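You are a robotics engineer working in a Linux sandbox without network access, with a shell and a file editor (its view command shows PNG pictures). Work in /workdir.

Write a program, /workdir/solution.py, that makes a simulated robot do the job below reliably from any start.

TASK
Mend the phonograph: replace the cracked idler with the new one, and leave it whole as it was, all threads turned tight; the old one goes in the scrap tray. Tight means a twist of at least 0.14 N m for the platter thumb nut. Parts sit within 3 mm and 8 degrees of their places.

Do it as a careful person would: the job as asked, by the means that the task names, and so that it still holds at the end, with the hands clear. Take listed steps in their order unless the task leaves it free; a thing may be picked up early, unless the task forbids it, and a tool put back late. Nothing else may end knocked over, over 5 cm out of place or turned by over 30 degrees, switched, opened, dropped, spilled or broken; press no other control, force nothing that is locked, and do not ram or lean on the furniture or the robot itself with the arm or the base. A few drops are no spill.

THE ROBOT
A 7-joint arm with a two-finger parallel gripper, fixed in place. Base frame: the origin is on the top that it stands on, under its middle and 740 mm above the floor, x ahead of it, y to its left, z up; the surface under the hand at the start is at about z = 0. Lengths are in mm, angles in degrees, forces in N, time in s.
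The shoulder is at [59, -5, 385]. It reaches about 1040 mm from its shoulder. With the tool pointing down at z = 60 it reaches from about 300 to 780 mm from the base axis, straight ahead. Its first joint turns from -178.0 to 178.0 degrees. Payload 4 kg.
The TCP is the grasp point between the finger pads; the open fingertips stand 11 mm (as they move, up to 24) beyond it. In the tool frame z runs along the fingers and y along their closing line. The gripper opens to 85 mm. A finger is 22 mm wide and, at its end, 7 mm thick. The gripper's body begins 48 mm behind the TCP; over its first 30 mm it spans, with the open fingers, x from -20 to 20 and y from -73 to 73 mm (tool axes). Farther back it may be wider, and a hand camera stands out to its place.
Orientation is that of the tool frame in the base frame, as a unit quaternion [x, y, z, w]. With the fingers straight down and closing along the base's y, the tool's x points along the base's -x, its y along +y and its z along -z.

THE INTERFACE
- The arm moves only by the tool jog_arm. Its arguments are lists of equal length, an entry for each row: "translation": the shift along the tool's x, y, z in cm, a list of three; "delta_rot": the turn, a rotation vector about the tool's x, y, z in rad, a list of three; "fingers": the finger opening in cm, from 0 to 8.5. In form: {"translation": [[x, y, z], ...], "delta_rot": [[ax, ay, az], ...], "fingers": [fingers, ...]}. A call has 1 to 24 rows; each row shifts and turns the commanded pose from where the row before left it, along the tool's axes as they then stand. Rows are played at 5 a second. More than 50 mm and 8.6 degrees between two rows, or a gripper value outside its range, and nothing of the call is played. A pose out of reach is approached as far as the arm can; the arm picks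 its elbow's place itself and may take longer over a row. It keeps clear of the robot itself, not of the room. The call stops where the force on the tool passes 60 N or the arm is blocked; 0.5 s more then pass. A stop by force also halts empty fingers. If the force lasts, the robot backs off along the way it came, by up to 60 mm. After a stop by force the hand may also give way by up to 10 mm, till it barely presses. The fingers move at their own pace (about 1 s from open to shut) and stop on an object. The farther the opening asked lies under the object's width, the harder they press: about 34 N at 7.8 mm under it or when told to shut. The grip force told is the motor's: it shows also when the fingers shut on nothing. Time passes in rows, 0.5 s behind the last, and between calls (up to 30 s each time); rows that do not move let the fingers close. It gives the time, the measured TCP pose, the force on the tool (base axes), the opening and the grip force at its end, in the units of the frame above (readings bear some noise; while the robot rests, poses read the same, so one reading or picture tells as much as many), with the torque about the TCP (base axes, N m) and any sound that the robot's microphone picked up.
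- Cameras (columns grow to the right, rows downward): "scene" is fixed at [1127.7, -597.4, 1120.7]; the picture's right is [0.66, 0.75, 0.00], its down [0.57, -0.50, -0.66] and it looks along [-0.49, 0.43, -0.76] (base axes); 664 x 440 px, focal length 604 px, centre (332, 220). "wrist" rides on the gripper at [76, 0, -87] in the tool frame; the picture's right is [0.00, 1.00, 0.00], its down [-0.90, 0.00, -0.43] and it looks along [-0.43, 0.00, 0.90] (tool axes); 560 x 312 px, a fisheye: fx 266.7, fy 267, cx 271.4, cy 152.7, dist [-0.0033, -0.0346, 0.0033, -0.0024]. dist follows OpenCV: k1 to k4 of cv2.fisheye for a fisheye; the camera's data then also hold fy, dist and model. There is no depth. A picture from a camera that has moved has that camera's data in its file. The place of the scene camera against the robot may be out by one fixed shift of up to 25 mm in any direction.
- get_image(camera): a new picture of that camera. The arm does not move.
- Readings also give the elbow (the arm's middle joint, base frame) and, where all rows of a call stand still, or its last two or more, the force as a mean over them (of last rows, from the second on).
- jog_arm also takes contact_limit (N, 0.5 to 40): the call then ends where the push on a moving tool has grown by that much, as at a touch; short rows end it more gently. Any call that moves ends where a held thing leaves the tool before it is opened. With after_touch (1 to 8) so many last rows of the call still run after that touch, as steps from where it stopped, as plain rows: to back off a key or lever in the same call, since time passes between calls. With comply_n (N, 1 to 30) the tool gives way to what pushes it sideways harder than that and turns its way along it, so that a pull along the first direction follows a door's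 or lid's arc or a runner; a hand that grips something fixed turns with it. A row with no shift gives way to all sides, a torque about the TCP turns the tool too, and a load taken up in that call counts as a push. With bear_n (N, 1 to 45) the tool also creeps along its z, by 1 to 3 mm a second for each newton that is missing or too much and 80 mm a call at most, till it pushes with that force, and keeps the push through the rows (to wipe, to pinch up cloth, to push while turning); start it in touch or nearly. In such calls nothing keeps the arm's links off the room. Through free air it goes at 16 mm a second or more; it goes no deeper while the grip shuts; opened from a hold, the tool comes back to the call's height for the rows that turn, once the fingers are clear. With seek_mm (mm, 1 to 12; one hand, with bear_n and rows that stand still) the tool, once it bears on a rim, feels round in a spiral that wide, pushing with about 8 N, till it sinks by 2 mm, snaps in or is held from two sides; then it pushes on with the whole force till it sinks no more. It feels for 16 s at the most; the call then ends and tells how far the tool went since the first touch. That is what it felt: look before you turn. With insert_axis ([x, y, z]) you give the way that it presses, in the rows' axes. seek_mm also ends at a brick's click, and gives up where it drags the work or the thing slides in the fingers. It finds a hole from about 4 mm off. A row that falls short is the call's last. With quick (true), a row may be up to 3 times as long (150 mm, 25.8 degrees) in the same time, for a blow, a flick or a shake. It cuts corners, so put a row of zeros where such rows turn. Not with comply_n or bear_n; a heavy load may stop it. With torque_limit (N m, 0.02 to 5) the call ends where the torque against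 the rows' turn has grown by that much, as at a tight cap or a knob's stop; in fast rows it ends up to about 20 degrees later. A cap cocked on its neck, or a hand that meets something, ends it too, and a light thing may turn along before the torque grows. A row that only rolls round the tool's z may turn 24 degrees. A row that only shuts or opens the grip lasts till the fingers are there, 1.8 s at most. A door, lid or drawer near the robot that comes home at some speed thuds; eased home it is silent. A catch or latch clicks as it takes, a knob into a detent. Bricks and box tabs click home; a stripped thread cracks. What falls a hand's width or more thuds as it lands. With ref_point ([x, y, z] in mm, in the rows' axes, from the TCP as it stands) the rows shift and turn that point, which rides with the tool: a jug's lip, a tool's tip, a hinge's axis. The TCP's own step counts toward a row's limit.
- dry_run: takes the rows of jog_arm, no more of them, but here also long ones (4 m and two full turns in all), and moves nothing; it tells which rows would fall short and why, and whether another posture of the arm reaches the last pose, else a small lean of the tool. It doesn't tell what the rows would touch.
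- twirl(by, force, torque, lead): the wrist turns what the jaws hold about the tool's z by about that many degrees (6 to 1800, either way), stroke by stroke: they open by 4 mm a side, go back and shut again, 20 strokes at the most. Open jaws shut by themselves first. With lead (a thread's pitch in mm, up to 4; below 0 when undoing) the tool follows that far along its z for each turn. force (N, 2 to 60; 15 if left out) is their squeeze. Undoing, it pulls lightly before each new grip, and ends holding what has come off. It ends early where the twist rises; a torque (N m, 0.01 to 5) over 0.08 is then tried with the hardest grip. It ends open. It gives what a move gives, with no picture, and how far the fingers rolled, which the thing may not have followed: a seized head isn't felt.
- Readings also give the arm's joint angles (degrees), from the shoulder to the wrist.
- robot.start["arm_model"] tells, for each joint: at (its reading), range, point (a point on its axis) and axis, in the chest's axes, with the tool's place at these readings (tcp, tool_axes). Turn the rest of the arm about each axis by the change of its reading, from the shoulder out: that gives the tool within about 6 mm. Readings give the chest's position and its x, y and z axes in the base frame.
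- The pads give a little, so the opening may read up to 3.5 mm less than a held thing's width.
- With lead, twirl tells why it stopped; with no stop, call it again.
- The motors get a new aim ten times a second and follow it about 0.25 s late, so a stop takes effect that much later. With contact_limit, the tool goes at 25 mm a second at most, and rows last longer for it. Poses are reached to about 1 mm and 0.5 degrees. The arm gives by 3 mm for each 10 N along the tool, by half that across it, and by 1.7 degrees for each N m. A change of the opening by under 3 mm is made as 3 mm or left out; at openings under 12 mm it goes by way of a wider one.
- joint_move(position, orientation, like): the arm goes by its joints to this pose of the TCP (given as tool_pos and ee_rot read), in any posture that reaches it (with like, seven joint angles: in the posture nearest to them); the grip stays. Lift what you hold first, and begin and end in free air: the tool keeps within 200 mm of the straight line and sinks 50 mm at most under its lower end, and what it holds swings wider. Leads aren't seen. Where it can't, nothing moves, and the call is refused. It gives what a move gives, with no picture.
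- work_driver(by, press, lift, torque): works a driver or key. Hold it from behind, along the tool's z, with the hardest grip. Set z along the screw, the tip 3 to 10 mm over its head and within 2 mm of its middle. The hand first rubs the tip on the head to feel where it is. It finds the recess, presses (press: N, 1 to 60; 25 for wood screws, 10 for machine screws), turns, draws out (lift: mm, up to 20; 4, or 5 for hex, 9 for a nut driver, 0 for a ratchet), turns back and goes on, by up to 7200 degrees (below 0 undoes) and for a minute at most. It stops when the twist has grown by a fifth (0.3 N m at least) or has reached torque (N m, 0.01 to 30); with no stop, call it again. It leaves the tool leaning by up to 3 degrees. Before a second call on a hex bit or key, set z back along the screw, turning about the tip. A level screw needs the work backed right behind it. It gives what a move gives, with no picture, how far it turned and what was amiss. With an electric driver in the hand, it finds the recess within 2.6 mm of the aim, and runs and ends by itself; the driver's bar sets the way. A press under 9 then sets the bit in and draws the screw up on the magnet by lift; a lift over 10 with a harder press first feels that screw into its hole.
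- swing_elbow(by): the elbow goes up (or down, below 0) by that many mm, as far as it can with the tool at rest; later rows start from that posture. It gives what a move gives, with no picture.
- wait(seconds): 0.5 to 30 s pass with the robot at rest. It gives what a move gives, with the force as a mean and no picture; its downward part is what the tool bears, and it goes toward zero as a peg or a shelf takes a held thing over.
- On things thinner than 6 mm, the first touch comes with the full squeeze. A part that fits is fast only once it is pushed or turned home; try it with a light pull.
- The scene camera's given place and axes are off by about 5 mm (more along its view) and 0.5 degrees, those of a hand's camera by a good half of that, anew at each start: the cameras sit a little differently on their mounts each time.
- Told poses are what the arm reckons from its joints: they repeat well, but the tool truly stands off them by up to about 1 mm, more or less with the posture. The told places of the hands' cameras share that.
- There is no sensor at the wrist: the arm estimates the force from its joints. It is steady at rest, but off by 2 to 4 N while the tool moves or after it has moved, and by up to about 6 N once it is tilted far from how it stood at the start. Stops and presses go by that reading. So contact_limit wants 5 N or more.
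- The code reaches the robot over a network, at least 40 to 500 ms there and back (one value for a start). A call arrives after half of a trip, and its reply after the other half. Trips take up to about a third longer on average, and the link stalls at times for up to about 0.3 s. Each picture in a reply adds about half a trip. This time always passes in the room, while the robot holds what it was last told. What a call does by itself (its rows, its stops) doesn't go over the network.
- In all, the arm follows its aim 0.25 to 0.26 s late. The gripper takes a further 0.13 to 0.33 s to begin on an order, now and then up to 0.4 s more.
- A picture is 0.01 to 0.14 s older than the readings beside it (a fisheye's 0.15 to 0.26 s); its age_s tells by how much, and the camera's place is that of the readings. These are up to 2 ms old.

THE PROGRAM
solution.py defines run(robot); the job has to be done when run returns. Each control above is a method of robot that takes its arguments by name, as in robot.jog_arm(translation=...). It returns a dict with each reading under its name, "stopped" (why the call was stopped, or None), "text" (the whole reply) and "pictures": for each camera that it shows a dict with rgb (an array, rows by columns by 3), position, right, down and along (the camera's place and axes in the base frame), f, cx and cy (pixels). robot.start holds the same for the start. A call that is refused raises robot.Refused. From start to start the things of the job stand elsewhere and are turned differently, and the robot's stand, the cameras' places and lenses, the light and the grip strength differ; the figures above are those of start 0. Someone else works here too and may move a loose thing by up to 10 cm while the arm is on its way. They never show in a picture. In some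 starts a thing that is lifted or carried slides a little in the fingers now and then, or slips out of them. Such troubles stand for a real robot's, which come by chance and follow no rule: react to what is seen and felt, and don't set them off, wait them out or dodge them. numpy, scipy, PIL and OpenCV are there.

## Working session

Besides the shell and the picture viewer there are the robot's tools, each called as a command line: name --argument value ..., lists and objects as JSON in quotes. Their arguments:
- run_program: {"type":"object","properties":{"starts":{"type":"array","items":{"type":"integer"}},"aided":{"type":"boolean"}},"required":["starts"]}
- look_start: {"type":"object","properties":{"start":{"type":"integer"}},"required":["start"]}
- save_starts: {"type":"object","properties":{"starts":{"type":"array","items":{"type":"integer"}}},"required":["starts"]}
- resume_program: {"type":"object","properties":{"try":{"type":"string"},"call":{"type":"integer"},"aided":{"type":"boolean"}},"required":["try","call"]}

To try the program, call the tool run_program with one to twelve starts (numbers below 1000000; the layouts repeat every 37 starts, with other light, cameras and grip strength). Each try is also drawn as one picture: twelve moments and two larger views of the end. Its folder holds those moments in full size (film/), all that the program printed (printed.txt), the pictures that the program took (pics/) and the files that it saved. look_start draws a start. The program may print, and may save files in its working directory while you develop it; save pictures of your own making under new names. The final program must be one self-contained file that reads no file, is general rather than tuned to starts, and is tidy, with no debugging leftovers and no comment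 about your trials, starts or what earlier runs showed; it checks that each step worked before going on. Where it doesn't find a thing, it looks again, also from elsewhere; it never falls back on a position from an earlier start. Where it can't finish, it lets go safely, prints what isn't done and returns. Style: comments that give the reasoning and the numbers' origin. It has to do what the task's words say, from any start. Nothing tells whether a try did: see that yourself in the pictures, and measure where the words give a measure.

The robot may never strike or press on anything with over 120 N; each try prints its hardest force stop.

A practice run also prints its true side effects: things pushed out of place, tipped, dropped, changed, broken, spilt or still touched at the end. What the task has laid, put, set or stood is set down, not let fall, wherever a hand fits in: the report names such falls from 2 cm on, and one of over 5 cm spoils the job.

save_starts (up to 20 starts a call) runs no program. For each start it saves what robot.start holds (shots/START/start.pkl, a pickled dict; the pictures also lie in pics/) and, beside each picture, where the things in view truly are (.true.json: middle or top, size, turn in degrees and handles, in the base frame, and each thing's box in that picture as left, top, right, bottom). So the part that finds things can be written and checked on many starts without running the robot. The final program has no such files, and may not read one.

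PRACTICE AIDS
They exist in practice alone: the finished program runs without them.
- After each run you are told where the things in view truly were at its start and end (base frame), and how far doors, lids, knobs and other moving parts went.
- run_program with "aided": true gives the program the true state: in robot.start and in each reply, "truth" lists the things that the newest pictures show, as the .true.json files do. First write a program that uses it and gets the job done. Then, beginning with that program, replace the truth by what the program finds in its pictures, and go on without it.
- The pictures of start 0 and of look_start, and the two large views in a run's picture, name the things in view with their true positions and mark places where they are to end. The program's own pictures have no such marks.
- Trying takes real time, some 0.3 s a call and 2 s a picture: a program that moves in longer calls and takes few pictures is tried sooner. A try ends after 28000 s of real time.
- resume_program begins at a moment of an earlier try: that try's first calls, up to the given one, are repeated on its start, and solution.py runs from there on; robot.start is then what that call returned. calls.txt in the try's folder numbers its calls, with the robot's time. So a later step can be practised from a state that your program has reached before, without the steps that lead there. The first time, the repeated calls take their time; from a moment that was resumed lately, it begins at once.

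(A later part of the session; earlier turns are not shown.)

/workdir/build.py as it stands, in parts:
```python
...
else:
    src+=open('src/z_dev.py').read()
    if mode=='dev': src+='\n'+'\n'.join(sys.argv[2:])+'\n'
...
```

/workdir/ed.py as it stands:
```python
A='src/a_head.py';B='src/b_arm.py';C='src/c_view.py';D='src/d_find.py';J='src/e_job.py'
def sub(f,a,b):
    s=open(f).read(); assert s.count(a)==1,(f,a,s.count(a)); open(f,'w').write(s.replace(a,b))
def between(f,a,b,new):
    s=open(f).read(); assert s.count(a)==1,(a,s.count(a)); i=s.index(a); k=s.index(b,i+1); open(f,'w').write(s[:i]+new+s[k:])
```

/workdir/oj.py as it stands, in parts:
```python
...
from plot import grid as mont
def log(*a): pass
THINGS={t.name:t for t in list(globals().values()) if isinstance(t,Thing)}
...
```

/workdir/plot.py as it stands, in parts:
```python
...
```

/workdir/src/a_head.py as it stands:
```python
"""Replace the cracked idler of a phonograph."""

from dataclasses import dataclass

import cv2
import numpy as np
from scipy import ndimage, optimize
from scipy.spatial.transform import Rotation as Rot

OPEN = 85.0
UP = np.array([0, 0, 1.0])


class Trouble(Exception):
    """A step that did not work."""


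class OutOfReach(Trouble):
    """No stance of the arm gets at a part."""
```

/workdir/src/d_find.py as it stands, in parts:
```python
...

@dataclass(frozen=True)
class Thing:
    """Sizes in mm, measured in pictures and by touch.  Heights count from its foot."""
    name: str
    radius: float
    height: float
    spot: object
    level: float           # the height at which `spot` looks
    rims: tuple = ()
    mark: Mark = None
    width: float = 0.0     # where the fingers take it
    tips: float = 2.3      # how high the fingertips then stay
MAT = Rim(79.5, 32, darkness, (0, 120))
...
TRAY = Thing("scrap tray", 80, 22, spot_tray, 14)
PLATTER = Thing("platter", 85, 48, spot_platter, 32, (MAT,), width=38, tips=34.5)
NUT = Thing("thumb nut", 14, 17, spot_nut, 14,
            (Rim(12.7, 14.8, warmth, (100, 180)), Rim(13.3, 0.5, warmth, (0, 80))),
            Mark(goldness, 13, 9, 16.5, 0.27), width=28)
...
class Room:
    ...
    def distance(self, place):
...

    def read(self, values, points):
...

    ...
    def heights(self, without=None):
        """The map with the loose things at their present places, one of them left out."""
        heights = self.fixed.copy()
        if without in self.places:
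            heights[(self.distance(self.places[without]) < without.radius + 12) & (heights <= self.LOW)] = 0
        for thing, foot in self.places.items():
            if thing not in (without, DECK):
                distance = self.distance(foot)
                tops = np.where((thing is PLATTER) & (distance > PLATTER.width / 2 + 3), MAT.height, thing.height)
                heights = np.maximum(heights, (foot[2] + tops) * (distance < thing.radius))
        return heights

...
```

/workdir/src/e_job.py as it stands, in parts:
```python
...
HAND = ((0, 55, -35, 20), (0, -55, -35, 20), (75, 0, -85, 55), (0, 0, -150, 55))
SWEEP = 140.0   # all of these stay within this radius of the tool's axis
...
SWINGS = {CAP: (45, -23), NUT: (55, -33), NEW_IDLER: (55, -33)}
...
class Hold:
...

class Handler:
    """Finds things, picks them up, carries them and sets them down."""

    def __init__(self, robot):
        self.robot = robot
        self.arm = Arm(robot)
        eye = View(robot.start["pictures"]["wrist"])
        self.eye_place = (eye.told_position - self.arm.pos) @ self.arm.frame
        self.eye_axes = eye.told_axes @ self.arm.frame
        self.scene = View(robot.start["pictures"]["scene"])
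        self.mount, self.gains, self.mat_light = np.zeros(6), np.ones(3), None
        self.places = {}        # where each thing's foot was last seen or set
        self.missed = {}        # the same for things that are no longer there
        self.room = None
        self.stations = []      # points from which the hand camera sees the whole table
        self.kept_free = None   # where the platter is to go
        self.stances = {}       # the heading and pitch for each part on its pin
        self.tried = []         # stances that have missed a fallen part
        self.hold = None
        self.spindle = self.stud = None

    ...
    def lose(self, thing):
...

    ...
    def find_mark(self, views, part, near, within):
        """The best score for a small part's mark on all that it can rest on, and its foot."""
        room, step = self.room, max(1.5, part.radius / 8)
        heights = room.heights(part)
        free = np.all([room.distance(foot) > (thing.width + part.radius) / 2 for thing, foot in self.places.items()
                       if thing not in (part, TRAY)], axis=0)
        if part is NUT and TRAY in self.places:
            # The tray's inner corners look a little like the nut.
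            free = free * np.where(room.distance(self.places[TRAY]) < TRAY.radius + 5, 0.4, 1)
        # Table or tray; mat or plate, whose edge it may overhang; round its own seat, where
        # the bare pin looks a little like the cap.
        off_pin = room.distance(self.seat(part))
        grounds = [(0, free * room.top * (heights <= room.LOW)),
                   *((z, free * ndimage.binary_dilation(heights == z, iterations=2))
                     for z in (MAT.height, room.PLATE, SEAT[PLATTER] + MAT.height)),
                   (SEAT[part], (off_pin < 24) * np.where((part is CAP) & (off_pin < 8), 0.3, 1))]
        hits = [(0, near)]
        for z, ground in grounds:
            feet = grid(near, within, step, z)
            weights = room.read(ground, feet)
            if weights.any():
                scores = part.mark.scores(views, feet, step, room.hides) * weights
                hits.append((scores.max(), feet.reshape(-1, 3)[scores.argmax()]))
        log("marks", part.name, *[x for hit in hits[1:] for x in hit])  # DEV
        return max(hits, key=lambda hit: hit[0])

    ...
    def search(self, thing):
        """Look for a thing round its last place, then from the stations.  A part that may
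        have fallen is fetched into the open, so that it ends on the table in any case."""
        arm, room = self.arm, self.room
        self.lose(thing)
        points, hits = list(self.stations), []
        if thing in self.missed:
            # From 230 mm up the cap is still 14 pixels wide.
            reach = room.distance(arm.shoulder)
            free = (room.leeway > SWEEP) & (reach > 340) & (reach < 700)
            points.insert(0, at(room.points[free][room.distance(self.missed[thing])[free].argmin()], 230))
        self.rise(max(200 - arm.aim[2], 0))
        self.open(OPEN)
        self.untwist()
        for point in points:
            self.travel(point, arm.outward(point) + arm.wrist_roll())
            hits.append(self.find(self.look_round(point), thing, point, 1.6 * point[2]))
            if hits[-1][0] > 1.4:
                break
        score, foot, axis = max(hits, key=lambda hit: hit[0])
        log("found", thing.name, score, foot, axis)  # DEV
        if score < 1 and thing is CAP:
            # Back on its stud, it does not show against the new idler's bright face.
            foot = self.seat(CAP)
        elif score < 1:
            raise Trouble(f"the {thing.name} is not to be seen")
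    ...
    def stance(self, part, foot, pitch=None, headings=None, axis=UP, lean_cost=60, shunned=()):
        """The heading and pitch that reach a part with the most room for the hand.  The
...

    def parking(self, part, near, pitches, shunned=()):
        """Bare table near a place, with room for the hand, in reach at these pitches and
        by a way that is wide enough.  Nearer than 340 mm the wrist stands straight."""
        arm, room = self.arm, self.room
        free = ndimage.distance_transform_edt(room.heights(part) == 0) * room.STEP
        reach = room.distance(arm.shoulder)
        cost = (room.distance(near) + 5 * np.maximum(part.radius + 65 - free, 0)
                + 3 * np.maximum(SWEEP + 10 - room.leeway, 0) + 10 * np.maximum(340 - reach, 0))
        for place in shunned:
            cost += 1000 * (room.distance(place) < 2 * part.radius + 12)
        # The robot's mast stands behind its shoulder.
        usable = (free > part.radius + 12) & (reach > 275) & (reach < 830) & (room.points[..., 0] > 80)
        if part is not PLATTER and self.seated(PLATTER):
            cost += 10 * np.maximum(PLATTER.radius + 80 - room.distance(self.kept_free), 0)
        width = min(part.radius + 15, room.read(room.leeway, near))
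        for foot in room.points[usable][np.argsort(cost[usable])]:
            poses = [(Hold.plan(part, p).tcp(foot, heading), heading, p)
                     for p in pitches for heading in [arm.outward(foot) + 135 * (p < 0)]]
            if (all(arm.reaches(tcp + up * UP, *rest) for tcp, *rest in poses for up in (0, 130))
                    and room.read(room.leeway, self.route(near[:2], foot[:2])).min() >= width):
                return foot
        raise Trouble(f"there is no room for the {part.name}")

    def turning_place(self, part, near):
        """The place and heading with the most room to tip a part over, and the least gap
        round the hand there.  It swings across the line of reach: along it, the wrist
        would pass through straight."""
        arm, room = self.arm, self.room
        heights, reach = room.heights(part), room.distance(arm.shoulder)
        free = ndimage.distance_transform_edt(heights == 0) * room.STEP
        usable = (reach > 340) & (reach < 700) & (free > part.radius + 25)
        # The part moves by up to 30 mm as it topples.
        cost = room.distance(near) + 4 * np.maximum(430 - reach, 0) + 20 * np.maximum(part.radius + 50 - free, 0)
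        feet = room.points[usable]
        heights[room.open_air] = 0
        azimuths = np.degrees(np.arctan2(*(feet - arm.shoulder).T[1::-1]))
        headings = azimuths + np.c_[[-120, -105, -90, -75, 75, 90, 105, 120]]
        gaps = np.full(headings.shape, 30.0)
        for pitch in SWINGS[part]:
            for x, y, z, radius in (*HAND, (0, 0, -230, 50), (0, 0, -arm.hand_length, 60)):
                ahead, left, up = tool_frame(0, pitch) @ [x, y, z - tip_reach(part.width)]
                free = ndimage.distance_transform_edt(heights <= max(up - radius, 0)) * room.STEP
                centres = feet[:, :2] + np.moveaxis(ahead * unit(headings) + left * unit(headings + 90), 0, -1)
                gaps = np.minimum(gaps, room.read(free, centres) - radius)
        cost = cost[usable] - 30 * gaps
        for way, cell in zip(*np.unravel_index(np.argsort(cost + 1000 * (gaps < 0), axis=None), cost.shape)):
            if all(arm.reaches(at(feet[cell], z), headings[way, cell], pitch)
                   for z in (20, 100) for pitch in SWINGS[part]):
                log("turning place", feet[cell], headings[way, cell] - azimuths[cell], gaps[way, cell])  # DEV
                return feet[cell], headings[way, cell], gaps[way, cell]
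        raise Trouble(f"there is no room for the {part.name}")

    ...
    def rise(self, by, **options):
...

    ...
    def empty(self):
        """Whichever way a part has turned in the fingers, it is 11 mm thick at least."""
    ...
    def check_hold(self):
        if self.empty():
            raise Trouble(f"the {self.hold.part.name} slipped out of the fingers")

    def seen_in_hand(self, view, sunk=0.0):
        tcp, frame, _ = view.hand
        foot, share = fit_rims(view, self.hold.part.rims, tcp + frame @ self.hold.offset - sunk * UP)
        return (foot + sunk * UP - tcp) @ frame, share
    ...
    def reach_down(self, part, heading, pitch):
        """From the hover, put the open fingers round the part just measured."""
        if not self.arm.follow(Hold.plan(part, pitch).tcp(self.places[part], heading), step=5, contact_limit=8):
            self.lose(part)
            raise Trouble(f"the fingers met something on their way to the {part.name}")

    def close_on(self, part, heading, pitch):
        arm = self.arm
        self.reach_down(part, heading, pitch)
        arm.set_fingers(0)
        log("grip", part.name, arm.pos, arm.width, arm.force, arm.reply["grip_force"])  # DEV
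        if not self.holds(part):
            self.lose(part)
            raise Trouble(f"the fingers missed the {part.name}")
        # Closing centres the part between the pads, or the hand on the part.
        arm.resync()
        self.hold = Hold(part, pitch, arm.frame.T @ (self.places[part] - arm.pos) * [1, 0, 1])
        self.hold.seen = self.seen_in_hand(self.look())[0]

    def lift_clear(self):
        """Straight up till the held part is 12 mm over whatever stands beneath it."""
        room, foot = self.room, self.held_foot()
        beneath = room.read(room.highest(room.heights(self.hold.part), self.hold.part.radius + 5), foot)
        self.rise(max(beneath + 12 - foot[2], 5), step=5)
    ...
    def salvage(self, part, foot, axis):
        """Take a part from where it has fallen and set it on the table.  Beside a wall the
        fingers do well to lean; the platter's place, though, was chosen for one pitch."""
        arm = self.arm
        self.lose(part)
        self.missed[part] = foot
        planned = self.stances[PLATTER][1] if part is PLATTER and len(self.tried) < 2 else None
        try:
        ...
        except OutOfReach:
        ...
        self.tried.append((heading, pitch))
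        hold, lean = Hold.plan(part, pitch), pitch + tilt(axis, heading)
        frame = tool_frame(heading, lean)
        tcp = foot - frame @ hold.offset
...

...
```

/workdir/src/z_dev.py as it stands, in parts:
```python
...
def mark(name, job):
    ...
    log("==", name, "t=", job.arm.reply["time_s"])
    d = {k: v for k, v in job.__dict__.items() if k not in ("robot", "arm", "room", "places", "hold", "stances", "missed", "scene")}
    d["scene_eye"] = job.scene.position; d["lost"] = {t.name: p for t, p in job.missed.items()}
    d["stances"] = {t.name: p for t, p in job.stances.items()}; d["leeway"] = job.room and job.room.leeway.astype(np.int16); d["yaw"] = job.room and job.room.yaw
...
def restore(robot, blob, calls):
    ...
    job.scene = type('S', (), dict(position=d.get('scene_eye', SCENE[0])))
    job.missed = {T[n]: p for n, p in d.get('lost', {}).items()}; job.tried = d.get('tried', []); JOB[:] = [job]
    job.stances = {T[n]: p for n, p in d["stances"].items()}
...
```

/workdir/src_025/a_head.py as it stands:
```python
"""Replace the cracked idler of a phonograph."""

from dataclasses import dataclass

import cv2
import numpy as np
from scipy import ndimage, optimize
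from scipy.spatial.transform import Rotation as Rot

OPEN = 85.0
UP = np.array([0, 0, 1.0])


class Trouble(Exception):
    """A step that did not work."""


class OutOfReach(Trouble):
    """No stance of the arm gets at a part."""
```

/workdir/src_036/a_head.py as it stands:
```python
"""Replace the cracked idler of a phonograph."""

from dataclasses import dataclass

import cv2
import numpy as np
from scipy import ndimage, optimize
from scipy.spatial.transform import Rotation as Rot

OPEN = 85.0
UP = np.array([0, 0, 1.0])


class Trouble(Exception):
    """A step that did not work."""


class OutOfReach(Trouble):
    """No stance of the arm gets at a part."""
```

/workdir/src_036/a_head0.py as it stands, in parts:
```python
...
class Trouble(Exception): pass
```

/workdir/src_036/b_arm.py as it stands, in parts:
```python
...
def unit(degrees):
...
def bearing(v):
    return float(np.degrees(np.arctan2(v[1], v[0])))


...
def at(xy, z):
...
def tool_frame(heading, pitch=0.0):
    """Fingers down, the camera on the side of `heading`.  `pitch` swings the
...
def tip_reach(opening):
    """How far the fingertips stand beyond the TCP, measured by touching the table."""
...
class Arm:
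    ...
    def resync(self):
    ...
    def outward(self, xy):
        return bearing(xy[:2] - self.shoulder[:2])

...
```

```bash
cd /workdir && cat > /tmp/e1.py <<'EOF'
import sys; sys.path.insert(0,'/workdir')
from ed import *
sub(B,"return float(np.degrees(np.arctan2(v[1], v[0])))","return np.degrees(np.arctan2(v[..., 1], v[..., 0]))")
sub(B,"return bearing(xy[:2] - self.shoulder[:2])","return bearing(xy[..., :2] - self.shoulder[:2])")
sub(J,'''    def parking(self, part, near, pitches, shunned=()):''','''    def leaning_room(self, part, feet, headings, pitch):
        """The least gap, up to 30 mm, round a hand that leans far over to take a part at
        each of these places.  The palm and the wrist then come low as well."""
        room = self.room
        heights = room.heights(part) * ~room.open_air
        gaps = np.full(headings.shape, 30.0)
        for x, y, z, radius in (*HAND, (0, 0, -75, 35), (0, 0, -230, 50), (0, 0, -self.arm.hand_length, 60)):
            ahead, left, up = tool_frame(0, pitch) @ [x, y, z - tip_reach(part.width)]
            free = ndimage.distance_transform_edt(heights <= max(part.tips + up - radius, 0)) * room.STEP
            centres = feet[:, :2] + np.moveaxis(ahead * unit(headings) + left * unit(headings + 90), 0, -1)
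            gaps = np.minimum(gaps, room.read(free, centres) - radius)
        return gaps

    def parking(self, part, near, pitches, shunned=()):''')
sub(J,'''        width = min(part.radius + 15, room.read(room.leeway, near))
        for foot in room.points[usable][np.argsort(cost[usable])]:
''','''        feet, cost = room.points[usable], cost[usable]
        if max(pitches) > 8:
            cost += 30 * np.maximum(10 - self.leaning_room(part, feet, arm.outward(feet), max(pitches)), 0)
        width = min(part.radius + 15, room.read(room.leeway, near))
        for foot in feet[np.argsort(cost)]:
''')
between(J,'''        heights, reach = room.heights(part), room.distance(arm.shoulder)
        free = ndimage.distance_transform_edt(heights == 0)''','''        for way, cell in zip''','''        reach = room.distance(arm.shoulder)
        free = ndimage.distance_transform_edt(room.heights(part) == 0) * room.STEP
        usable = (reach > 340) & (reach < 700) & (free > part.radius + 25)
        feet = room.points[usable]
        headings = arm.outward(feet) + np.c_[[-120, -105, -90, -75, 75, 90, 105, 120]]
        gaps = np.minimum(*(self.leaning_room(part, feet, headings, pitch) for pitch in SWINGS[part]))
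        # The part moves by up to 30 mm as it topples.
        cost = room.distance(near) + 4 * np.maximum(430 - reach, 0) + 20 * np.maximum(part.radius + 50 - free, 0)
        cost = cost[usable] - 30 * gaps
''')
sub(J,"headings[way, cell] - azimuths[cell]","headings[way, cell] - arm.outward(feet[cell])")
sub(J,'''        if part is NUT and TRAY in self.places:''','''        if part in self.missed:
            # Most falls end within 100 mm, and few beyond 300.
            free = free * np.interp(room.distance(self.missed[part]), [100, 350], [1.35, 0.55])
        for place in self.vacant:
            free = free * (room.distance(place) > 10)
        if part is NUT and TRAY in self.places:''')
sub(J,"            if hits[-1][0] > 1.4:","            if hits[-1][0] > 1.9:")
sub(J,'''        self.tried = []         # stances that have missed a fallen part
''','''        self.tried = []         # stances that have missed a fallen part
        self.vacant = []        # places where it seemed to be but was not
''')
sub(J,'''        arm.resync()
        self.hold = hold
        self.check_hold()
        self.lift_clear()
        self.tried = []
''','''        arm.resync()
        self.hold = hold
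        if self.empty() and np.linalg.norm(tcp - arm.pos) < 5:
            self.vacant.append(foot)
        self.check_hold()
        self.lift_clear()
        self.tried, self.vacant = [], []
''')
sub(J,'''        self.lose(part)
        self.missed[part] = foot
        planned''','''        self.lose(part)
        self.missed.setdefault(part, foot)
        planned''')
sub(D,'''                tops = np.where((thing is PLATTER) & (distance > PLATTER.width / 2 + 3), MAT.height, thing.height)
''','''                # The platter is lower round its hub, the tray within its walls.
                tops = np.select([(thing is PLATTER) & (distance > PLATTER.width / 2 + 3),
                                  (thing is TRAY) & (distance < 48)], [MAT.height, 4], thing.height)
''')
sub('src/z_dev.py',"job.tried = d.get('tried', []);","job.tried = d.get('tried', []); job.vacant = d.get('vacant', []);")
EOF
python /tmp/e1.py && grep -n "missed" src/e_job.py
```

```text
53:        self.missed = {}        # the same for things that are no longer there
58:        self.tried = []         # stances that have missed a fallen part
71:            self.missed[thing] = self.places.pop(thing)
115:        if part in self.missed:
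117:            free = free * np.interp(room.distance(self.missed[part]), [100, 350], [1.35, 0.55])
153:            near, within = self.missed.get(thing, near), min(within, 170)
165:        if thing in self.missed:
169:            points.insert(0, at(room.points[free][room.distance(self.missed[thing])[free].argmin()], 230))
424:            raise Trouble(f"the fingers missed the {part.name}")
503:        self.missed.setdefault(part, foot)
547:            self.missed[part] = foot = seen if score >= 1 else foot
754:            raise Trouble("the fingers missed the thumb nut")
```

```bash
cd /workdir && cat > /tmp/e1.py <<'EOF'
import sys; sys.path.insert(0,'/workdir')
from ed import *
sub(J,"free = free * (room.distance(place) > 10)","free = free * np.where(room.distance(place) < 10, 0.3, 1)")
sub(J,'''        if self.empty() and np.linalg.norm(tcp - arm.pos) < 5:
            self.vacant.append(foot)
        self.check_hold()
''','''        if self.empty():
            self.hold = None
            if np.linalg.norm(tcp - arm.pos) < 5:
                self.vacant.append(foot)
            raise Trouble(f"the fingers missed the fallen {part.name}")
''')
EOF
python /tmp/e1.py && cat ff4.py && python tp3.py | cut -d']' -f2- | sed 's/leaflet.*open:[0-9.]*//' | paste -s | cut -c1-1500
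```

```text
import oj
from oj import *
import time
cs=cases()+[('032_start5',221,CAP,np.array([395,-22,82.]),105,None)]
for r,k,part,c,t,near in cs:
    if part.name not in sys.argv[1:]: continue
    job=job_at(r,k) if r[:3]!='032' else job_at('031_start5',209); job.places.pop(part,None); vs=far(r,k)
    if job.stud is None and part not in (NUT,PLATTER): job.stud=job.places[OLD_IDLER][:2]
    s,f,a=job.find(vs,part,at(vs[0].hand[0],230),368)
    if f is None: print(r[9:],k,part.name[:3],int(c[2]),t,'NONE'); continue
    e=f+a*part.height/2-c
    print(r[9:],k,part.name[:3],'%d %d'%(c[2],t),'%.1f'%s,'!!'+str(np.round(e).astype(int)) if np.abs(e).max()>4 else '',flush=True)
 566/-104/30 554/-120/30 570/-105/30	  637/-90/30 635/-90/30 651/75/30	 423/120/-15 670/75/30 422/120/-14	 475/-119/30 437/-120/30 485/-120/30	 584/-105/22 568/-90/30 635/-90/30	 569/-105/30 566/-105/30 645/-90/22	 479/-120/0 524/-120/22 478/-120/-8	 648/-90/30 642/-90/30 649/-90/30	  582/-105/30 585/-105/30 651/-75/26	  434/75/30 433/75/30 352/75/30	 534/-120/30 539/-120/30 534/-120/30	 587/75/9 536/-120/30 644/90/29	  347/-75/15 486/-120/6 449/-105/-15	  650/-75/-10 672/-75/30 344/-120/-34	  645/-90/0 671/-75/30 648/-75/10	 534/-120/29 569/-120/30 585/-105/14	  370/-120/9 418/-119/29 365/-120/2	 582/-105/1 607/-105/30 598/-90/13	  599/-90/0 343/-105/30 631/-90/30	  648/-90/29 652/-90/30 646/-75/9	 624/-90/30 629/-90/30 629/-75/20	  533/-120/-30 578/-105/-4 341/90/-30	  648/-90/18 555/-120/30 605/75/24	 552/-105/26 567/-90/30 552/-104/21
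```

```bash
cd /workdir && cat > /tmp/e1.py <<'EOF'
import sys; sys.path.insert(0,'/workdir')
from ed import *
sub(A,"from dataclasses import dataclass","from dataclasses import dataclass, field")
sub(J,'''class Handler:
''','''@dataclass
class Loss:
    """Where a thing was last, and what has been tried since."""
    place: np.ndarray
    searches: int = 0
    stances: list = field(default_factory=list)     # those that missed it
    vacant: list = field(default_factory=list)      # places where it only seemed to be


class Handler:
''')
sub(J,"        self.missed = {}        # the same for things that are no longer there\n","        self.losses = {}        # for things that are no longer there\n")
sub(J,'''        self.tried = []         # stances that have missed a fallen part
        self.vacant = []        # places where it seemed to be but was not
''','')
sub(J,"self.missed[thing] = self.places.pop(thing)","self.losses[thing] = Loss(self.places.pop(thing))")
between(J,"        if part in self.missed:","        if part is NUT and TRAY",'''        if part in self.losses:
            # Most falls end within 100 mm, and few beyond 300.
            free = free * np.interp(room.distance(self.losses[part].place), [100, 350], [1.35, 0.55])
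            for place in self.losses[part].vacant:
                free[room.distance(place) < 10] *= 0.3
''')
sub(J,"            near, within = self.missed.get(thing, near), min(within, 170)\n","            if thing in self.losses:\n                near, within = self.losses[thing].place, min(within, 170)\n")
between(J,"        if thing in self.missed:","        self.rise(max(200",'''        if thing in self.losses:
            # From 230 mm up the cap is still 14 pixels wide.  Each new search looks from
            # another side and lower down, where other things glare or hide it.
            loss = self.losses[thing]
            again, loss.searches = loss.searches > 0, loss.searches + 1
            wanted = loss.place[:2] + 70 * again * unit(135 * loss.searches)
            reach = room.distance(arm.shoulder)
            free = (room.leeway > SWEEP) & (reach > 340) & (reach < 700)
            points.insert(0, at(room.points[free][room.distance(wanted)[free].argmin()], 180 if again else 230))
''')
between(J,"        self.missed.setdefault(part, foot)","        hold, lean = Hold.plan",'''        loss = self.losses.setdefault(part, Loss(foot))
        planned = self.stances[PLATTER][1] if part is PLATTER and len(loss.stances) < 2 else None
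        try:
            heading, pitch = self.stance(part, foot, planned, axis=axis, lean_cost=12, shunned=loss.stances)
        except OutOfReach:
            heading, pitch = self.stance(part, foot, axis=axis, shunned=loss.stances)
        loss.stances.append((heading, pitch))
''')
sub(J,"self.vacant.append(foot)","loss.vacant.append(foot)")
sub(J,"        self.tried, self.vacant = [], []\n","")
sub(J,"self.missed[part] = foot = seen","self.losses[part].place = foot = seen")
sub('src/z_dev.py',"job.missed = {T[n]: p for n, p in d.get('lost', {}).items()}; job.tried = d.get('tried', []); job.vacant = d.get('vacant', []);","job.losses = {T[n]: Loss(p) for n, p in d.get('lost', {}).items()};")
sub('src/z_dev.py',"{t.name: p for t, p in job.missed.items()}","{t.name: p.place for t, p in job.losses.items()}")
sub('src/z_dev.py','"stances", "missed", "scene")','"stances", "losses", "scene")')
EOF
python /tmp/e1.py && grep -n "missed" src/*.py; sed -i 's/job.places.pop(part,None); vs=far(r,k)/job.places.pop(part,None); vs=far(r,k); job.losses[part]=Loss(near if near is not None else c)/' ff4.py; python ff4.py "thumb nut" cap "new idler" "cracked idler" > /tmp/ff4.txt; wc -l < /tmp/ff4.txt; grep '!!\|NONE' /tmp/ff4.txt; awk '{print $6}' /tmp/ff4.txt | sort -n | paste -s
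```

```text
src/e_job.py:46:    stances: list = field(default_factory=list)     # those that missed it
src/e_job.py:436:            raise Trouble(f"the fingers missed the {part.name}")
src/e_job.py:537:            raise Trouble(f"the fingers missed the fallen {part.name}")
src/e_job.py:767:            raise Trouble("the fingers missed the thumb nut")
0
Traceback (most recent call last):
  File "/workdir/ff4.py", line 7, in <module>
    job=job_at(r,k) if r[:3]!='032' else job_at('031_start5',209); job.places.pop(part,None); vs=far(r,k); job.losses[part]=Loss(near if near is not None else c)
        ~~~~~~^^^^^
  File "/workdir/oj.py", line 14, in job_at
    job=restore(R,base64.b64encode(open(f'runs/{run}/state_{k}.bin','rb').read()),k)
  File "<string>", line 1750, in restore
TypeError: unsupported operand type(s) for -: 'NoneType' and 'float'
```

```bash
cd /workdir && sed -i 's/^def log(\*a): pass/def log(*a): pass\nSCENE[0]=np.array([1100,-500,900.])/' oj.py; python ff4.py "thumb nut" cap "new idler" "cracked idler" > /tmp/ff4.txt; wc -l < /tmp/ff4.txt; grep '!!\|NONE' /tmp/ff4.txt; awk '{print $6}' /tmp/ff4.txt | sort -n | paste -s
```

```text
86
16 164 cra 69 0 2.5 !![-1 -1 -5]
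20 307 new 20 126 1.0 !![  3   0 -14]
28 163 thu 9 0 6.6 !![ 1 -5  0]
9 215 cra 6 0 2.6 !![1 5 0]
1 365 new 22 90 1.0 !![  2   1 -16]
3 123 thu 102 1 6.4 !![ 5 -3  2]
1.0	1.0	1.4	1.4	1.7	1.8	1.8	1.9	2.0	2.1	2.1	2.1	2.2	2.2	2.3	2.5	2.6	2.6	2.6	2.7	2.8	2.8	2.9	3.2	3.3	3.3	3.3	3.4	3.5	3.6	3.6	3.7	3.8	3.8	3.9	3.9	4.0	4.0	4.1	4.2	4.2	4.3	4.3	4.3	4.3	4.3	4.4	4.4	4.4	4.5	4.7	4.7	4.8	4.8	4.9	4.9	5.1	5.3	5.4	5.4	5.5	5.6	5.8	5.9	5.9	5.9	5.9	6.1	6.3	6.4	6.6	6.6	6.6	7.1	7.1	7.6	7.7	7.8	7.9	7.9	8.3	8.7	9.0	9.8	10.6	11.0
```

```bash
cd /workdir && wc -l src/*.py && cat build.py && python build.py dev && wc -l solution.py
```

```text
   20 src/a_head.py
    6 src/a_head0.py
  162 src/b_arm.py
  204 src/c_view.py
  305 src/d_find.py
 1004 src/e_job.py
   66 src/z_dev.py
 1767 total
import sys,re,base64
# build.py final | dev [extra python text] | resume run call file
src=''.join(open(f'src/{n}.py').read() for n in ('a_head','b_arm','c_view','d_find','e_job'))
mode=sys.argv[1]
if mode=='final':
    src=''.join(l for l in src.splitlines(True) if not l.rstrip().endswith('# DEV'))
else:
    src+=open('src/z_dev.py').read()
    if mode=='dev': src+='\n'+'\n'.join(sys.argv[2:])+'\n'
    else:
        blob=base64.b64encode(open(f'runs/{sys.argv[2]}/state_{sys.argv[3]}.bin','rb').read()).decode()
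        src+='\n'+open(sys.argv[4]).read()+f'\ndef _run(robot): experiment(restore(robot,"{blob}",{sys.argv[3]}))\n'
open('solution.py','w').write(src); compile(src,'solution.py','exec')
1763 solution.py
```

```bash
cd /workdir && cat src/a_head.py src/b_arm.py
```

```text
"""Replace the cracked idler of a phonograph."""

from dataclasses import dataclass, field

import cv2
import numpy as np
from scipy import ndimage, optimize
from scipy.spatial.transform import Rotation as Rot

OPEN = 85.0
UP = np.array([0, 0, 1.0])


class Trouble(Exception):
    """A step that did not work."""


class OutOfReach(Trouble):
    """No stance of the arm gets at a part."""


# ------------------------------------------------------------------- the arm

def unit(degrees):
    return np.array([np.cos(np.radians(degrees)), np.sin(np.radians(degrees))])


def bearing(v):
    return np.degrees(np.arctan2(v[..., 1], v[..., 0]))


def wrap(degrees):
    return (degrees + 180) % 360 - 180


def at(xy, z):
    return np.array([xy[0], xy[1], z], float)


def tool_frame(heading, pitch=0.0):
    """Fingers down, the camera on the side of `heading`.  `pitch` swings the
    fingertips to that side about the closing line, which stays level: a part
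    taken at some pitch stays upright at any heading while the pitch is kept."""
    return Rot.from_euler("ZYX", [heading, -pitch, 180], degrees=True).as_matrix()


def split_frame(frame):
    """A tool frame as a heading and a lean (a level rotation vector)."""
    axis = np.cross([0, 0, -1.0], frame[:, 2])
    size = np.linalg.norm(axis)
    lean = axis * (np.arctan2(size, -frame[2, 2]) / max(size, 1e-9))
    return bearing(Rot.from_rotvec(-lean).apply(frame[:, 0])), lean


def tip_reach(opening):
    """How far the fingertips stand beyond the TCP, measured by touching the table."""
    return float(np.interp(opening, [0, 16, 28, 44, 60, 85], [24.2, 24.4, 23.7, 21.9, 18.9, 11]))


class Arm:
    """Moves in the base frame.  Rows add to the commanded pose, not to the measured
    one (which scatters round it by 0.3 mm), so the commanded pose is kept here."""

    def __init__(self, robot):
        self.robot = robot
        self.reply = robot.start
        self.fingers = OPEN
        self.snaps = 0      # how many the microphone has heard
        model = robot.start["arm_model"]
        joints = np.array(model["point"])
        self.shoulder = at(joints[0], joints[1][2]) + robot.start["chest position"]
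        self.hand_length = np.linalg.norm(joints[5] - model["tcp"])
        upper, fore = np.linalg.norm(joints[3] - joints[1]), np.linalg.norm(joints[5] - joints[3])
        # Shoulder-to-wrist spans with the elbow 22 degrees from straight and 2 from folded.
        bends = np.radians([model["range"][3][1] - 2, 22])
        self.spans = np.sqrt(upper ** 2 + fore ** 2 + 2 * upper * fore * np.cos(bends))
        self.resync()

    pos = property(lambda self: np.array(self.reply["tool_pos"], float))
    frame = property(lambda self: Rot.from_quat(self.reply["ee_rot"]).as_matrix())
    force = property(lambda self: np.array(self.reply["wrist_force"], float))
    twist = property(lambda self: self.reply["moment"][2])
    width = property(lambda self: self.reply["grip_width"])

    def resync(self):
        self.aim, self.aim_frame = self.pos, self.frame

    def outward(self, xy):
        return bearing(xy[..., :2] - self.shoulder[:2])

    def wrist_roll(self):
        """The heading counted from outward, on the same turn as the last joint."""
        last_joint = self.reply["joint angles"][6]
        return last_joint + wrap(split_frame(self.aim_frame)[0] - self.outward(self.aim) - last_joint)

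    def reaches(self, point, heading, pitch):
        wrist = point - self.hand_length * tool_frame(heading, pitch)[:, 2]
        return self.spans[0] <= np.linalg.norm(wrist - self.shoulder) <= self.spans[1]

    def twisted(self):
        """The plain posture has the elbow up, and joints 3 and 5 within 85 degrees at any
        roll of the hand.  The arm may start in another one, or get there through the
        straight wrist that it has close to its base; it then runs into joint limits."""
        joints = self.reply["joint angles"]
        return max(abs(joints[2]), abs(joints[4])) > 95

    def unfold(self, point):
        """Go by the joints to a point high over the table, into the plain posture.  The
        robot does not find that for every pose, so several rolls are tried."""
        azimuth = self.outward(point)
        for roll in (-90, 0, 90, -45, 45):
            try:
                self.reply = self.robot.joint_move(
                    position=point.tolist(), like=[azimuth, 25, 0, 95, 0, 60, roll],
                    orientation=Rot.from_matrix(tool_frame(azimuth + roll)).as_quat().tolist())
            except self.robot.Refused:
                continue
            self.resync()
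            if not self.twisted() and not self.reply["stopped"]:
                return
        raise Trouble("the arm does not get into its plain posture")

    def follow(self, points, heading=None, pitch=0.0, step=40.0, rest=0, **options):
        """Go along a polyline while turning evenly to heading and pitch (no heading:
        keep the frame).  Returns False where the robot cut the move short."""
        points = np.vstack([self.aim, points])
        along = np.r_[0, np.cumsum(np.linalg.norm(np.diff(points, axis=0), axis=1))]
        first, lean = split_frame(self.aim_frame)
        turn, swing = 0.0, np.zeros(3)
        if heading is not None:
            # The last joint has +-175 degrees about "camera outward": turn the way
            # that keeps it in there, which is not always the shorter one.
            azimuth = self.outward(points[-1])
            turn = wrap(heading - azimuth) - self.wrist_roll() + wrap(azimuth - self.outward(points[0]))
            swing = split_frame(tool_frame(heading, pitch))[1] - lean
        # A row may turn 8.6 degrees at most.
        angle = abs(turn) + np.degrees(np.linalg.norm(swing))
        count = int(max(1, np.ceil(along[-1] / step), np.ceil(angle / 8)))
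        shares = np.r_[np.linspace(0, 1, count + 1), np.ones(rest)]
        path = np.array([np.interp(shares * along[-1], along, c) for c in points.T]).T
        frames = [Rot.from_rotvec(lean + s * swing).as_matrix() @ tool_frame(first + s * turn)
                  for s in shares]
        for begin in range(0, len(shares) - 1, 24):
            rows = range(begin, min(begin + 24, len(shares) - 1))
            self.reply = self.robot.jog_arm(
                translation=[(frames[i].T @ (path[i + 1] - path[i]) / 10).tolist() for i in rows],
                delta_rot=[Rot.from_matrix(frames[i].T @ frames[i + 1]).as_rotvec().tolist()
                           for i in rows],
                fingers=[self.fingers / 10] * len(rows), **options)
            self.snaps += "heard: snap" in self.reply["text"]
            if self.reply["stopped"] or "out of reach" in self.reply["text"]:
                self.resync()
                return False
        self.aim, self.aim_frame = path[-1], frames[-1]
        return True

    def move(self, points, heading=None, pitch=0.0, **options):
        """A move through free air.  There the measured pose tells of the commanded
        one, so part of the gap is booked against the command: this wears off the
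        error that each resync brings in."""
        if not self.follow(points, heading, pitch, **options):
            raise Trouble(f"a move fell short: {self.reply['stopped'] or 'out of reach'}")
        self.aim = self.aim + 0.4 * (self.pos - self.aim)
        gap = Rot.from_matrix(self.frame @ self.aim_frame.T).as_rotvec()
        self.aim_frame = Rot.from_rotvec(0.4 * gap).as_matrix() @ self.aim_frame

    def set_fingers(self, opening):
        self.fingers = opening
        self.follow(self.aim, rest=1)

    def roll_to(self, roll, step=20.0):
        """Turn the upright hand on the spot; such rows may be longer than others."""
        turn = np.radians(self.wrist_roll() - roll)
        count = int(abs(turn) / np.radians(step)) + 1
        for rows in np.array_split(range(count), count // 25 + 1):
            self.reply = self.robot.jog_arm(
                translation=[[0, 0, 0]] * len(rows), delta_rot=[[0, 0, turn / count]] * len(rows),
                fingers=[self.fingers / 10] * len(rows))
            if self.reply["stopped"]:
                self.resync()
                raise Trouble(f"a turn fell short: {self.reply['stopped']}")
        self.aim_frame = self.aim_frame @ Rot.from_euler("z", turn).as_matrix()
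```

run_program --starts '[69,52,53,54,55,56,57,59,60,61]'

```text
start 69: the program ran to its end; ended at 647 s after 318 calls; force stops 0; side effects: none; picture: runs/041_start69/film.png
truly, at the start (base frame, mm): phonograph deck middle [284.0, 315.0, 61.0], turned 64.0 degrees; new idler middle [480.0, 546.0, 6.0], turned -58.0 degrees; phonograph platter middle [271.0, 288.0, 87.0], turned 64.0 degrees; platter thumb nut middle [271.0, 288.0, 120.0], turned 64.0 degrees; scrap tray top [613.0, 605.0, 4.0], turned 164.0 degrees
truly, at the end (base frame, mm): phonograph deck middle [284.0, 315.0, 61.0], turned 64.0 degrees; phonograph platter middle [271.0, 288.0, 87.0], turned 70.0 degrees; platter thumb nut middle [270.0, 288.0, 120.0], turned 137.0 degrees; cracked idler middle [613.0, 609.0, 10.0], turned 150.0 degrees; scrap tray top [613.0, 605.0, 4.0], turned 164.0 degrees; phonograph leaflet middle [125.0, 613.0, 133.0], turned 41.0 degrees
The phonograph is mended.

start 52: the program ran to its end; ended at 638 s after 324 calls; force stops 0; side effects: none; picture: runs/041_start52/film.png
truly, at the start (base frame, mm): phonograph deck middle [394.0, 91.0, 61.0], turned 8.0 degrees; new idler middle [699.0, 393.0, 6.0], turned -122.0 degrees; phonograph platter middle [364.0, 87.0, 87.0], turned 8.0 degrees; platter thumb nut middle [364.0, 87.0, 120.0], turned 8.0 degrees; scrap tray top [545.0, 305.0, 4.0], turned 142.0 degrees; phonograph leaflet middle [354.0, 509.0, 133.0], turned 36.0 degrees
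truly, at the end (base frame, mm): phonograph deck middle [394.0, 91.0, 61.0], turned 8.0 degrees; phonograph platter middle [365.0, 87.0, 87.0], turned 12.0 degrees; platter thumb nut middle [364.0, 87.0, 120.0], turned 70.0 degrees; cracked idler middle [543.0, 307.0, 10.0], turned -180.0 degrees; scrap tray top [545.0, 305.0, 4.0], turned 142.0 degrees; scrap tray middle [545.0, 305.0, 11.0], turned 142.0 degrees; phonograph leaflet middle [354.0, 509.0, 133.0], turned 36.0 degrees
The phonograph is mended.

start 53: the program ran to its end; ended at 856 s after 384 calls; force stops 0; side effects: none; picture: runs/041_start53/film.png
truly, at the start (base frame, mm): phonograph deck middle [411.0, -87.0, 61.0], turned 12.0 degrees; new idler middle [733.0, -63.0, 6.0], turned -115.0 degrees; phonograph platter middle [382.0, -94.0, 87.0], turned 12.0 degrees; platter thumb nut middle [382.0, -94.0, 120.0], turned 12.0 degrees; scrap tray top [704.0, 52.0, 4.0], turned -11.0 degrees
truly, at the end (base frame, mm): phonograph deck middle [411.0, -87.0, 61.0], turned 12.0 degrees; phonograph platter middle [382.0, -93.0, 87.0], turned 11.0 degrees; platter thumb nut middle [382.0, -94.0, 120.0], turned -142.0 degrees; cracked idler middle [704.0, 51.0, 10.0], turned 150.0 degrees; scrap tray top [704.0, 52.0, 4.0], turned -11.0 degrees; phonograph leaflet middle [474.0, 279.0, 133.0], turned -7.0 degrees; scrap tray middle [704.0, 52.0, 11.0], turned -11.0 degrees
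Trouble: a move fell short: stopped in row 1: the held thing left the tool; the commanded pose is now the measured one
Trouble: the fingers missed the cap
The phonograph is mended.

start 54: the program ran to its end; ended at 577 s after 306 calls; force stops 0; side effects: none; picture: runs/041_start54/film.png
truly, at the start (base frame, mm): phonograph deck middle [404.0, -69.0, 61.0], turned 38.0 degrees; new idler middle [674.0, -83.0, 6.0], turned 66.0 degrees; phonograph platter middle [380.0, -87.0, 87.0], turned 38.0 degrees; platter thumb nut middle [380.0, -87.0, 120.0], turned 38.0 degrees; scrap tray top [814.0, -108.0, 4.0], turned 10.0 degrees
truly, at the end (base frame, mm): phonograph deck middle [404.0, -69.0, 61.0], turned 38.0 degrees; phonograph platter middle [380.0, -87.0, 87.0], turned 38.0 degrees; platter thumb nut middle [380.0, -87.0, 120.0], turned 113.0 degrees; cracked idler middle [816.0, -108.0, 10.0], turned 108.0 degrees; scrap tray top [815.0, -108.0, 4.0], turned 10.0 degrees; phonograph leaflet middle [520.0, 232.0, 133.0], turned 0.0 degrees
The phonograph is mended.

start 55: the program ran to its end; ended at 616 s after 303 calls; force stops 0; side effects: none; picture: runs/041_start55/film.png
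truly, at the start (base frame, mm): phonograph deck middle [278.0, -282.0, 61.0], turned -80.0 degrees; new idler middle [386.0, -540.0, 6.0], turned 76.0 degrees; phonograph platter middle [272.0, -253.0, 87.0], turned -80.0 degrees; platter thumb nut middle [272.0, -253.0, 120.0], turned -80.0 degrees; scrap tray top [527.0, -574.0, 4.0], turned -152.0 degrees; phonograph leaflet middle [609.0, -215.0, 133.0], turned -44.0 degrees
truly, at the end (base frame, mm): phonograph deck middle [278.0, -282.0, 61.0], turned -80.0 degrees; phonograph platter middle [273.0, -253.0, 87.0], turned -80.0 degrees; platter thumb nut middle [273.0, -253.0, 120.0], turned -11.0 degrees; cracked idler middle [529.0, -576.0, 10.0], turned 64.0 degrees; scrap tray top [527.0, -575.0, 4.0], turned -152.0 degrees; phonograph leaflet middle [609.0, -215.0, 133.0], turned -44.0 degrees
The phonograph is mended.

start 56: the program ran to its end; ended at 695 s after 359 calls; force stops 0; side effects: none; picture: runs/041_start56/film.png
truly, at the start (base frame, mm): phonograph deck middle [385.0, 160.0, 61.0], turned -2.0 degrees; new idler middle [594.0, 343.0, 6.0], turned 85.0 degrees; phonograph platter middle [355.0, 161.0, 87.0], turned -2.0 degrees; platter thumb nut middle [355.0, 161.0, 120.0], turned -2.0 degrees; scrap tray top [677.0, 471.0, 4.0], turned 37.0 degrees; phonograph leaflet middle [289.0, 521.0, 133.0], turned 40.0 degrees
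truly, at the end (base frame, mm): phonograph deck middle [385.0, 160.0, 61.0], turned -2.0 degrees; phonograph platter middle [355.0, 161.0, 87.0], turned -2.0 degrees; platter thumb nut middle [355.0, 161.0, 120.0], turned 83.0 degrees; cracked idler middle [676.0, 471.0, 10.0], turned 154.0 degrees; scrap tray top [677.0, 472.0, 4.0], turned 37.0 degrees; phonograph leaflet middle [289.0, 521.0, 133.0], turned 40.0 degrees
Trouble: a move fell short: stopped in row 14: the held thing left the tool; the commanded pose is now the measured one
The phonograph is mended.

start 57: the program ran to its end; ended at 565 s after 312 calls; force stops 0; side effects: none; picture: runs/041_start57/film.png
truly, at the start (base frame, mm): phonograph deck middle [472.0, 64.0, 61.0], turned -13.0 degrees; new idler middle [685.0, 97.0, 6.0], turned -16.0 degrees; phonograph platter middle [443.0, 70.0, 87.0], turned -13.0 degrees; platter thumb nut middle [443.0, 70.0, 120.0], turned -13.0 degrees; scrap tray top [868.0, 49.0, 4.0], turned 50.0 degrees
truly, at the end (base frame, mm): phonograph deck middle [472.0, 64.0, 61.0], turned -13.0 degrees; phonograph platter middle [443.0, 71.0, 87.0], turned -13.0 degrees; platter thumb nut middle [443.0, 71.0, 120.0], turned 63.0 degrees; cracked idler middle [871.0, 48.0, 10.0], turned 120.0 degrees; scrap tray top [869.0, 49.0, 4.0], turned 50.0 degrees; phonograph leaflet middle [439.0, 371.0, 133.0], turned 7.0 degrees
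The phonograph is mended.

start 59: the program ran to its end; ended at 582 s after 312 calls; force stops 0; side effects: none; picture: runs/041_start59/film.png
truly, at the start (base frame, mm): phonograph deck middle [487.0, 1.0, 61.0], turned 30.0 degrees; new idler middle [708.0, -86.0, 6.0], turned -33.0 degrees; phonograph platter middle [461.0, -14.0, 87.0], turned 30.0 degrees; platter thumb nut middle [461.0, -14.0, 120.0], turned 30.0 degrees; scrap tray top [860.0, -100.0, 4.0], turned -12.0 degrees
truly, at the end (base frame, mm): phonograph deck middle [485.0, 0.0, 61.0], turned 30.0 degrees; phonograph platter middle [459.0, -15.0, 87.0], turned 30.0 degrees; platter thumb nut middle [459.0, -15.0, 120.0], turned 102.0 degrees; cracked idler middle [861.0, -100.0, 10.0], turned 109.0 degrees; scrap tray top [860.0, -100.0, 4.0], turned -12.0 degrees; phonograph leaflet middle [654.0, 304.0, 133.0], turned 3.0 degrees
The phonograph is mended.

start 60: the program ran to its end; ended at 619 s after 316 calls; force stops 0; side effects: none; picture: runs/041_start60/film.png
truly, at the start (base frame, mm): phonograph deck middle [363.0, 285.0, 61.0], turned 64.0 degrees; new idler middle [439.0, 541.0, 6.0], turned 44.0 degrees; phonograph platter middle [350.0, 258.0, 87.0], turned 64.0 degrees; platter thumb nut middle [350.0, 258.0, 120.0], turned 64.0 degrees; scrap tray top [600.0, 539.0, 4.0], turned 59.0 degrees; phonograph leaflet middle [197.0, 574.0, 133.0], turned 39.0 degrees
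truly, at the end (base frame, mm): phonograph deck middle [363.0, 285.0, 61.0], turned 64.0 degrees; phonograph platter middle [350.0, 258.0, 87.0], turned 105.0 degrees; platter thumb nut middle [350.0, 258.0, 120.0], turned 139.0 degrees; cracked idler middle [607.0, 556.0, 10.0], turned 176.0 degrees; scrap tray top [600.0, 539.0, 4.0], turned 59.0 degrees; phonograph leaflet middle [196.0, 577.0, 133.0], turned 38.0 degrees; scrap tray middle [600.0, 539.0, 11.0], turned 59.0 degrees
Trouble: a move fell short: stopped in row 22: the held thing left the tool; the commanded pose is now the measured one
The phonograph is mended.

start 61: the program ran to its end; ended at 581 s after 304 calls; force stops 0; side effects: none; picture: runs/041_start61/film.png
truly, at the start (base frame, mm): phonograph deck middle [463.0, -9.0, 61.0], turned 25.0 degrees; new idler middle [685.0, -215.0, 6.0], turned -117.0 degrees; phonograph platter middle [436.0, -22.0, 87.0], turned 25.0 degrees; platter thumb nut middle [436.0, -22.0, 120.0], turned 25.0 degrees; scrap tray top [711.0, 10.0, 4.0], turned -101.0 degrees
truly, at the end (base frame, mm): phonograph deck middle [463.0, -9.0, 61.0], turned 25.0 degrees; phonograph platter middle [436.0, -22.0, 87.0], turned 30.0 degrees; platter thumb nut middle [436.0, -22.0, 120.0], turned 99.0 degrees; cracked idler middle [712.0, 9.0, 10.0], turned 101.0 degrees; scrap tray top [711.0, 10.0, 4.0], turned -101.0 degrees; phonograph leaflet middle [546.0, 282.0, 133.0], turned 1.0 degrees; scrap tray middle [711.0, 10.0, 11.0], turned -101.0 degrees
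The phonograph is mended.
```

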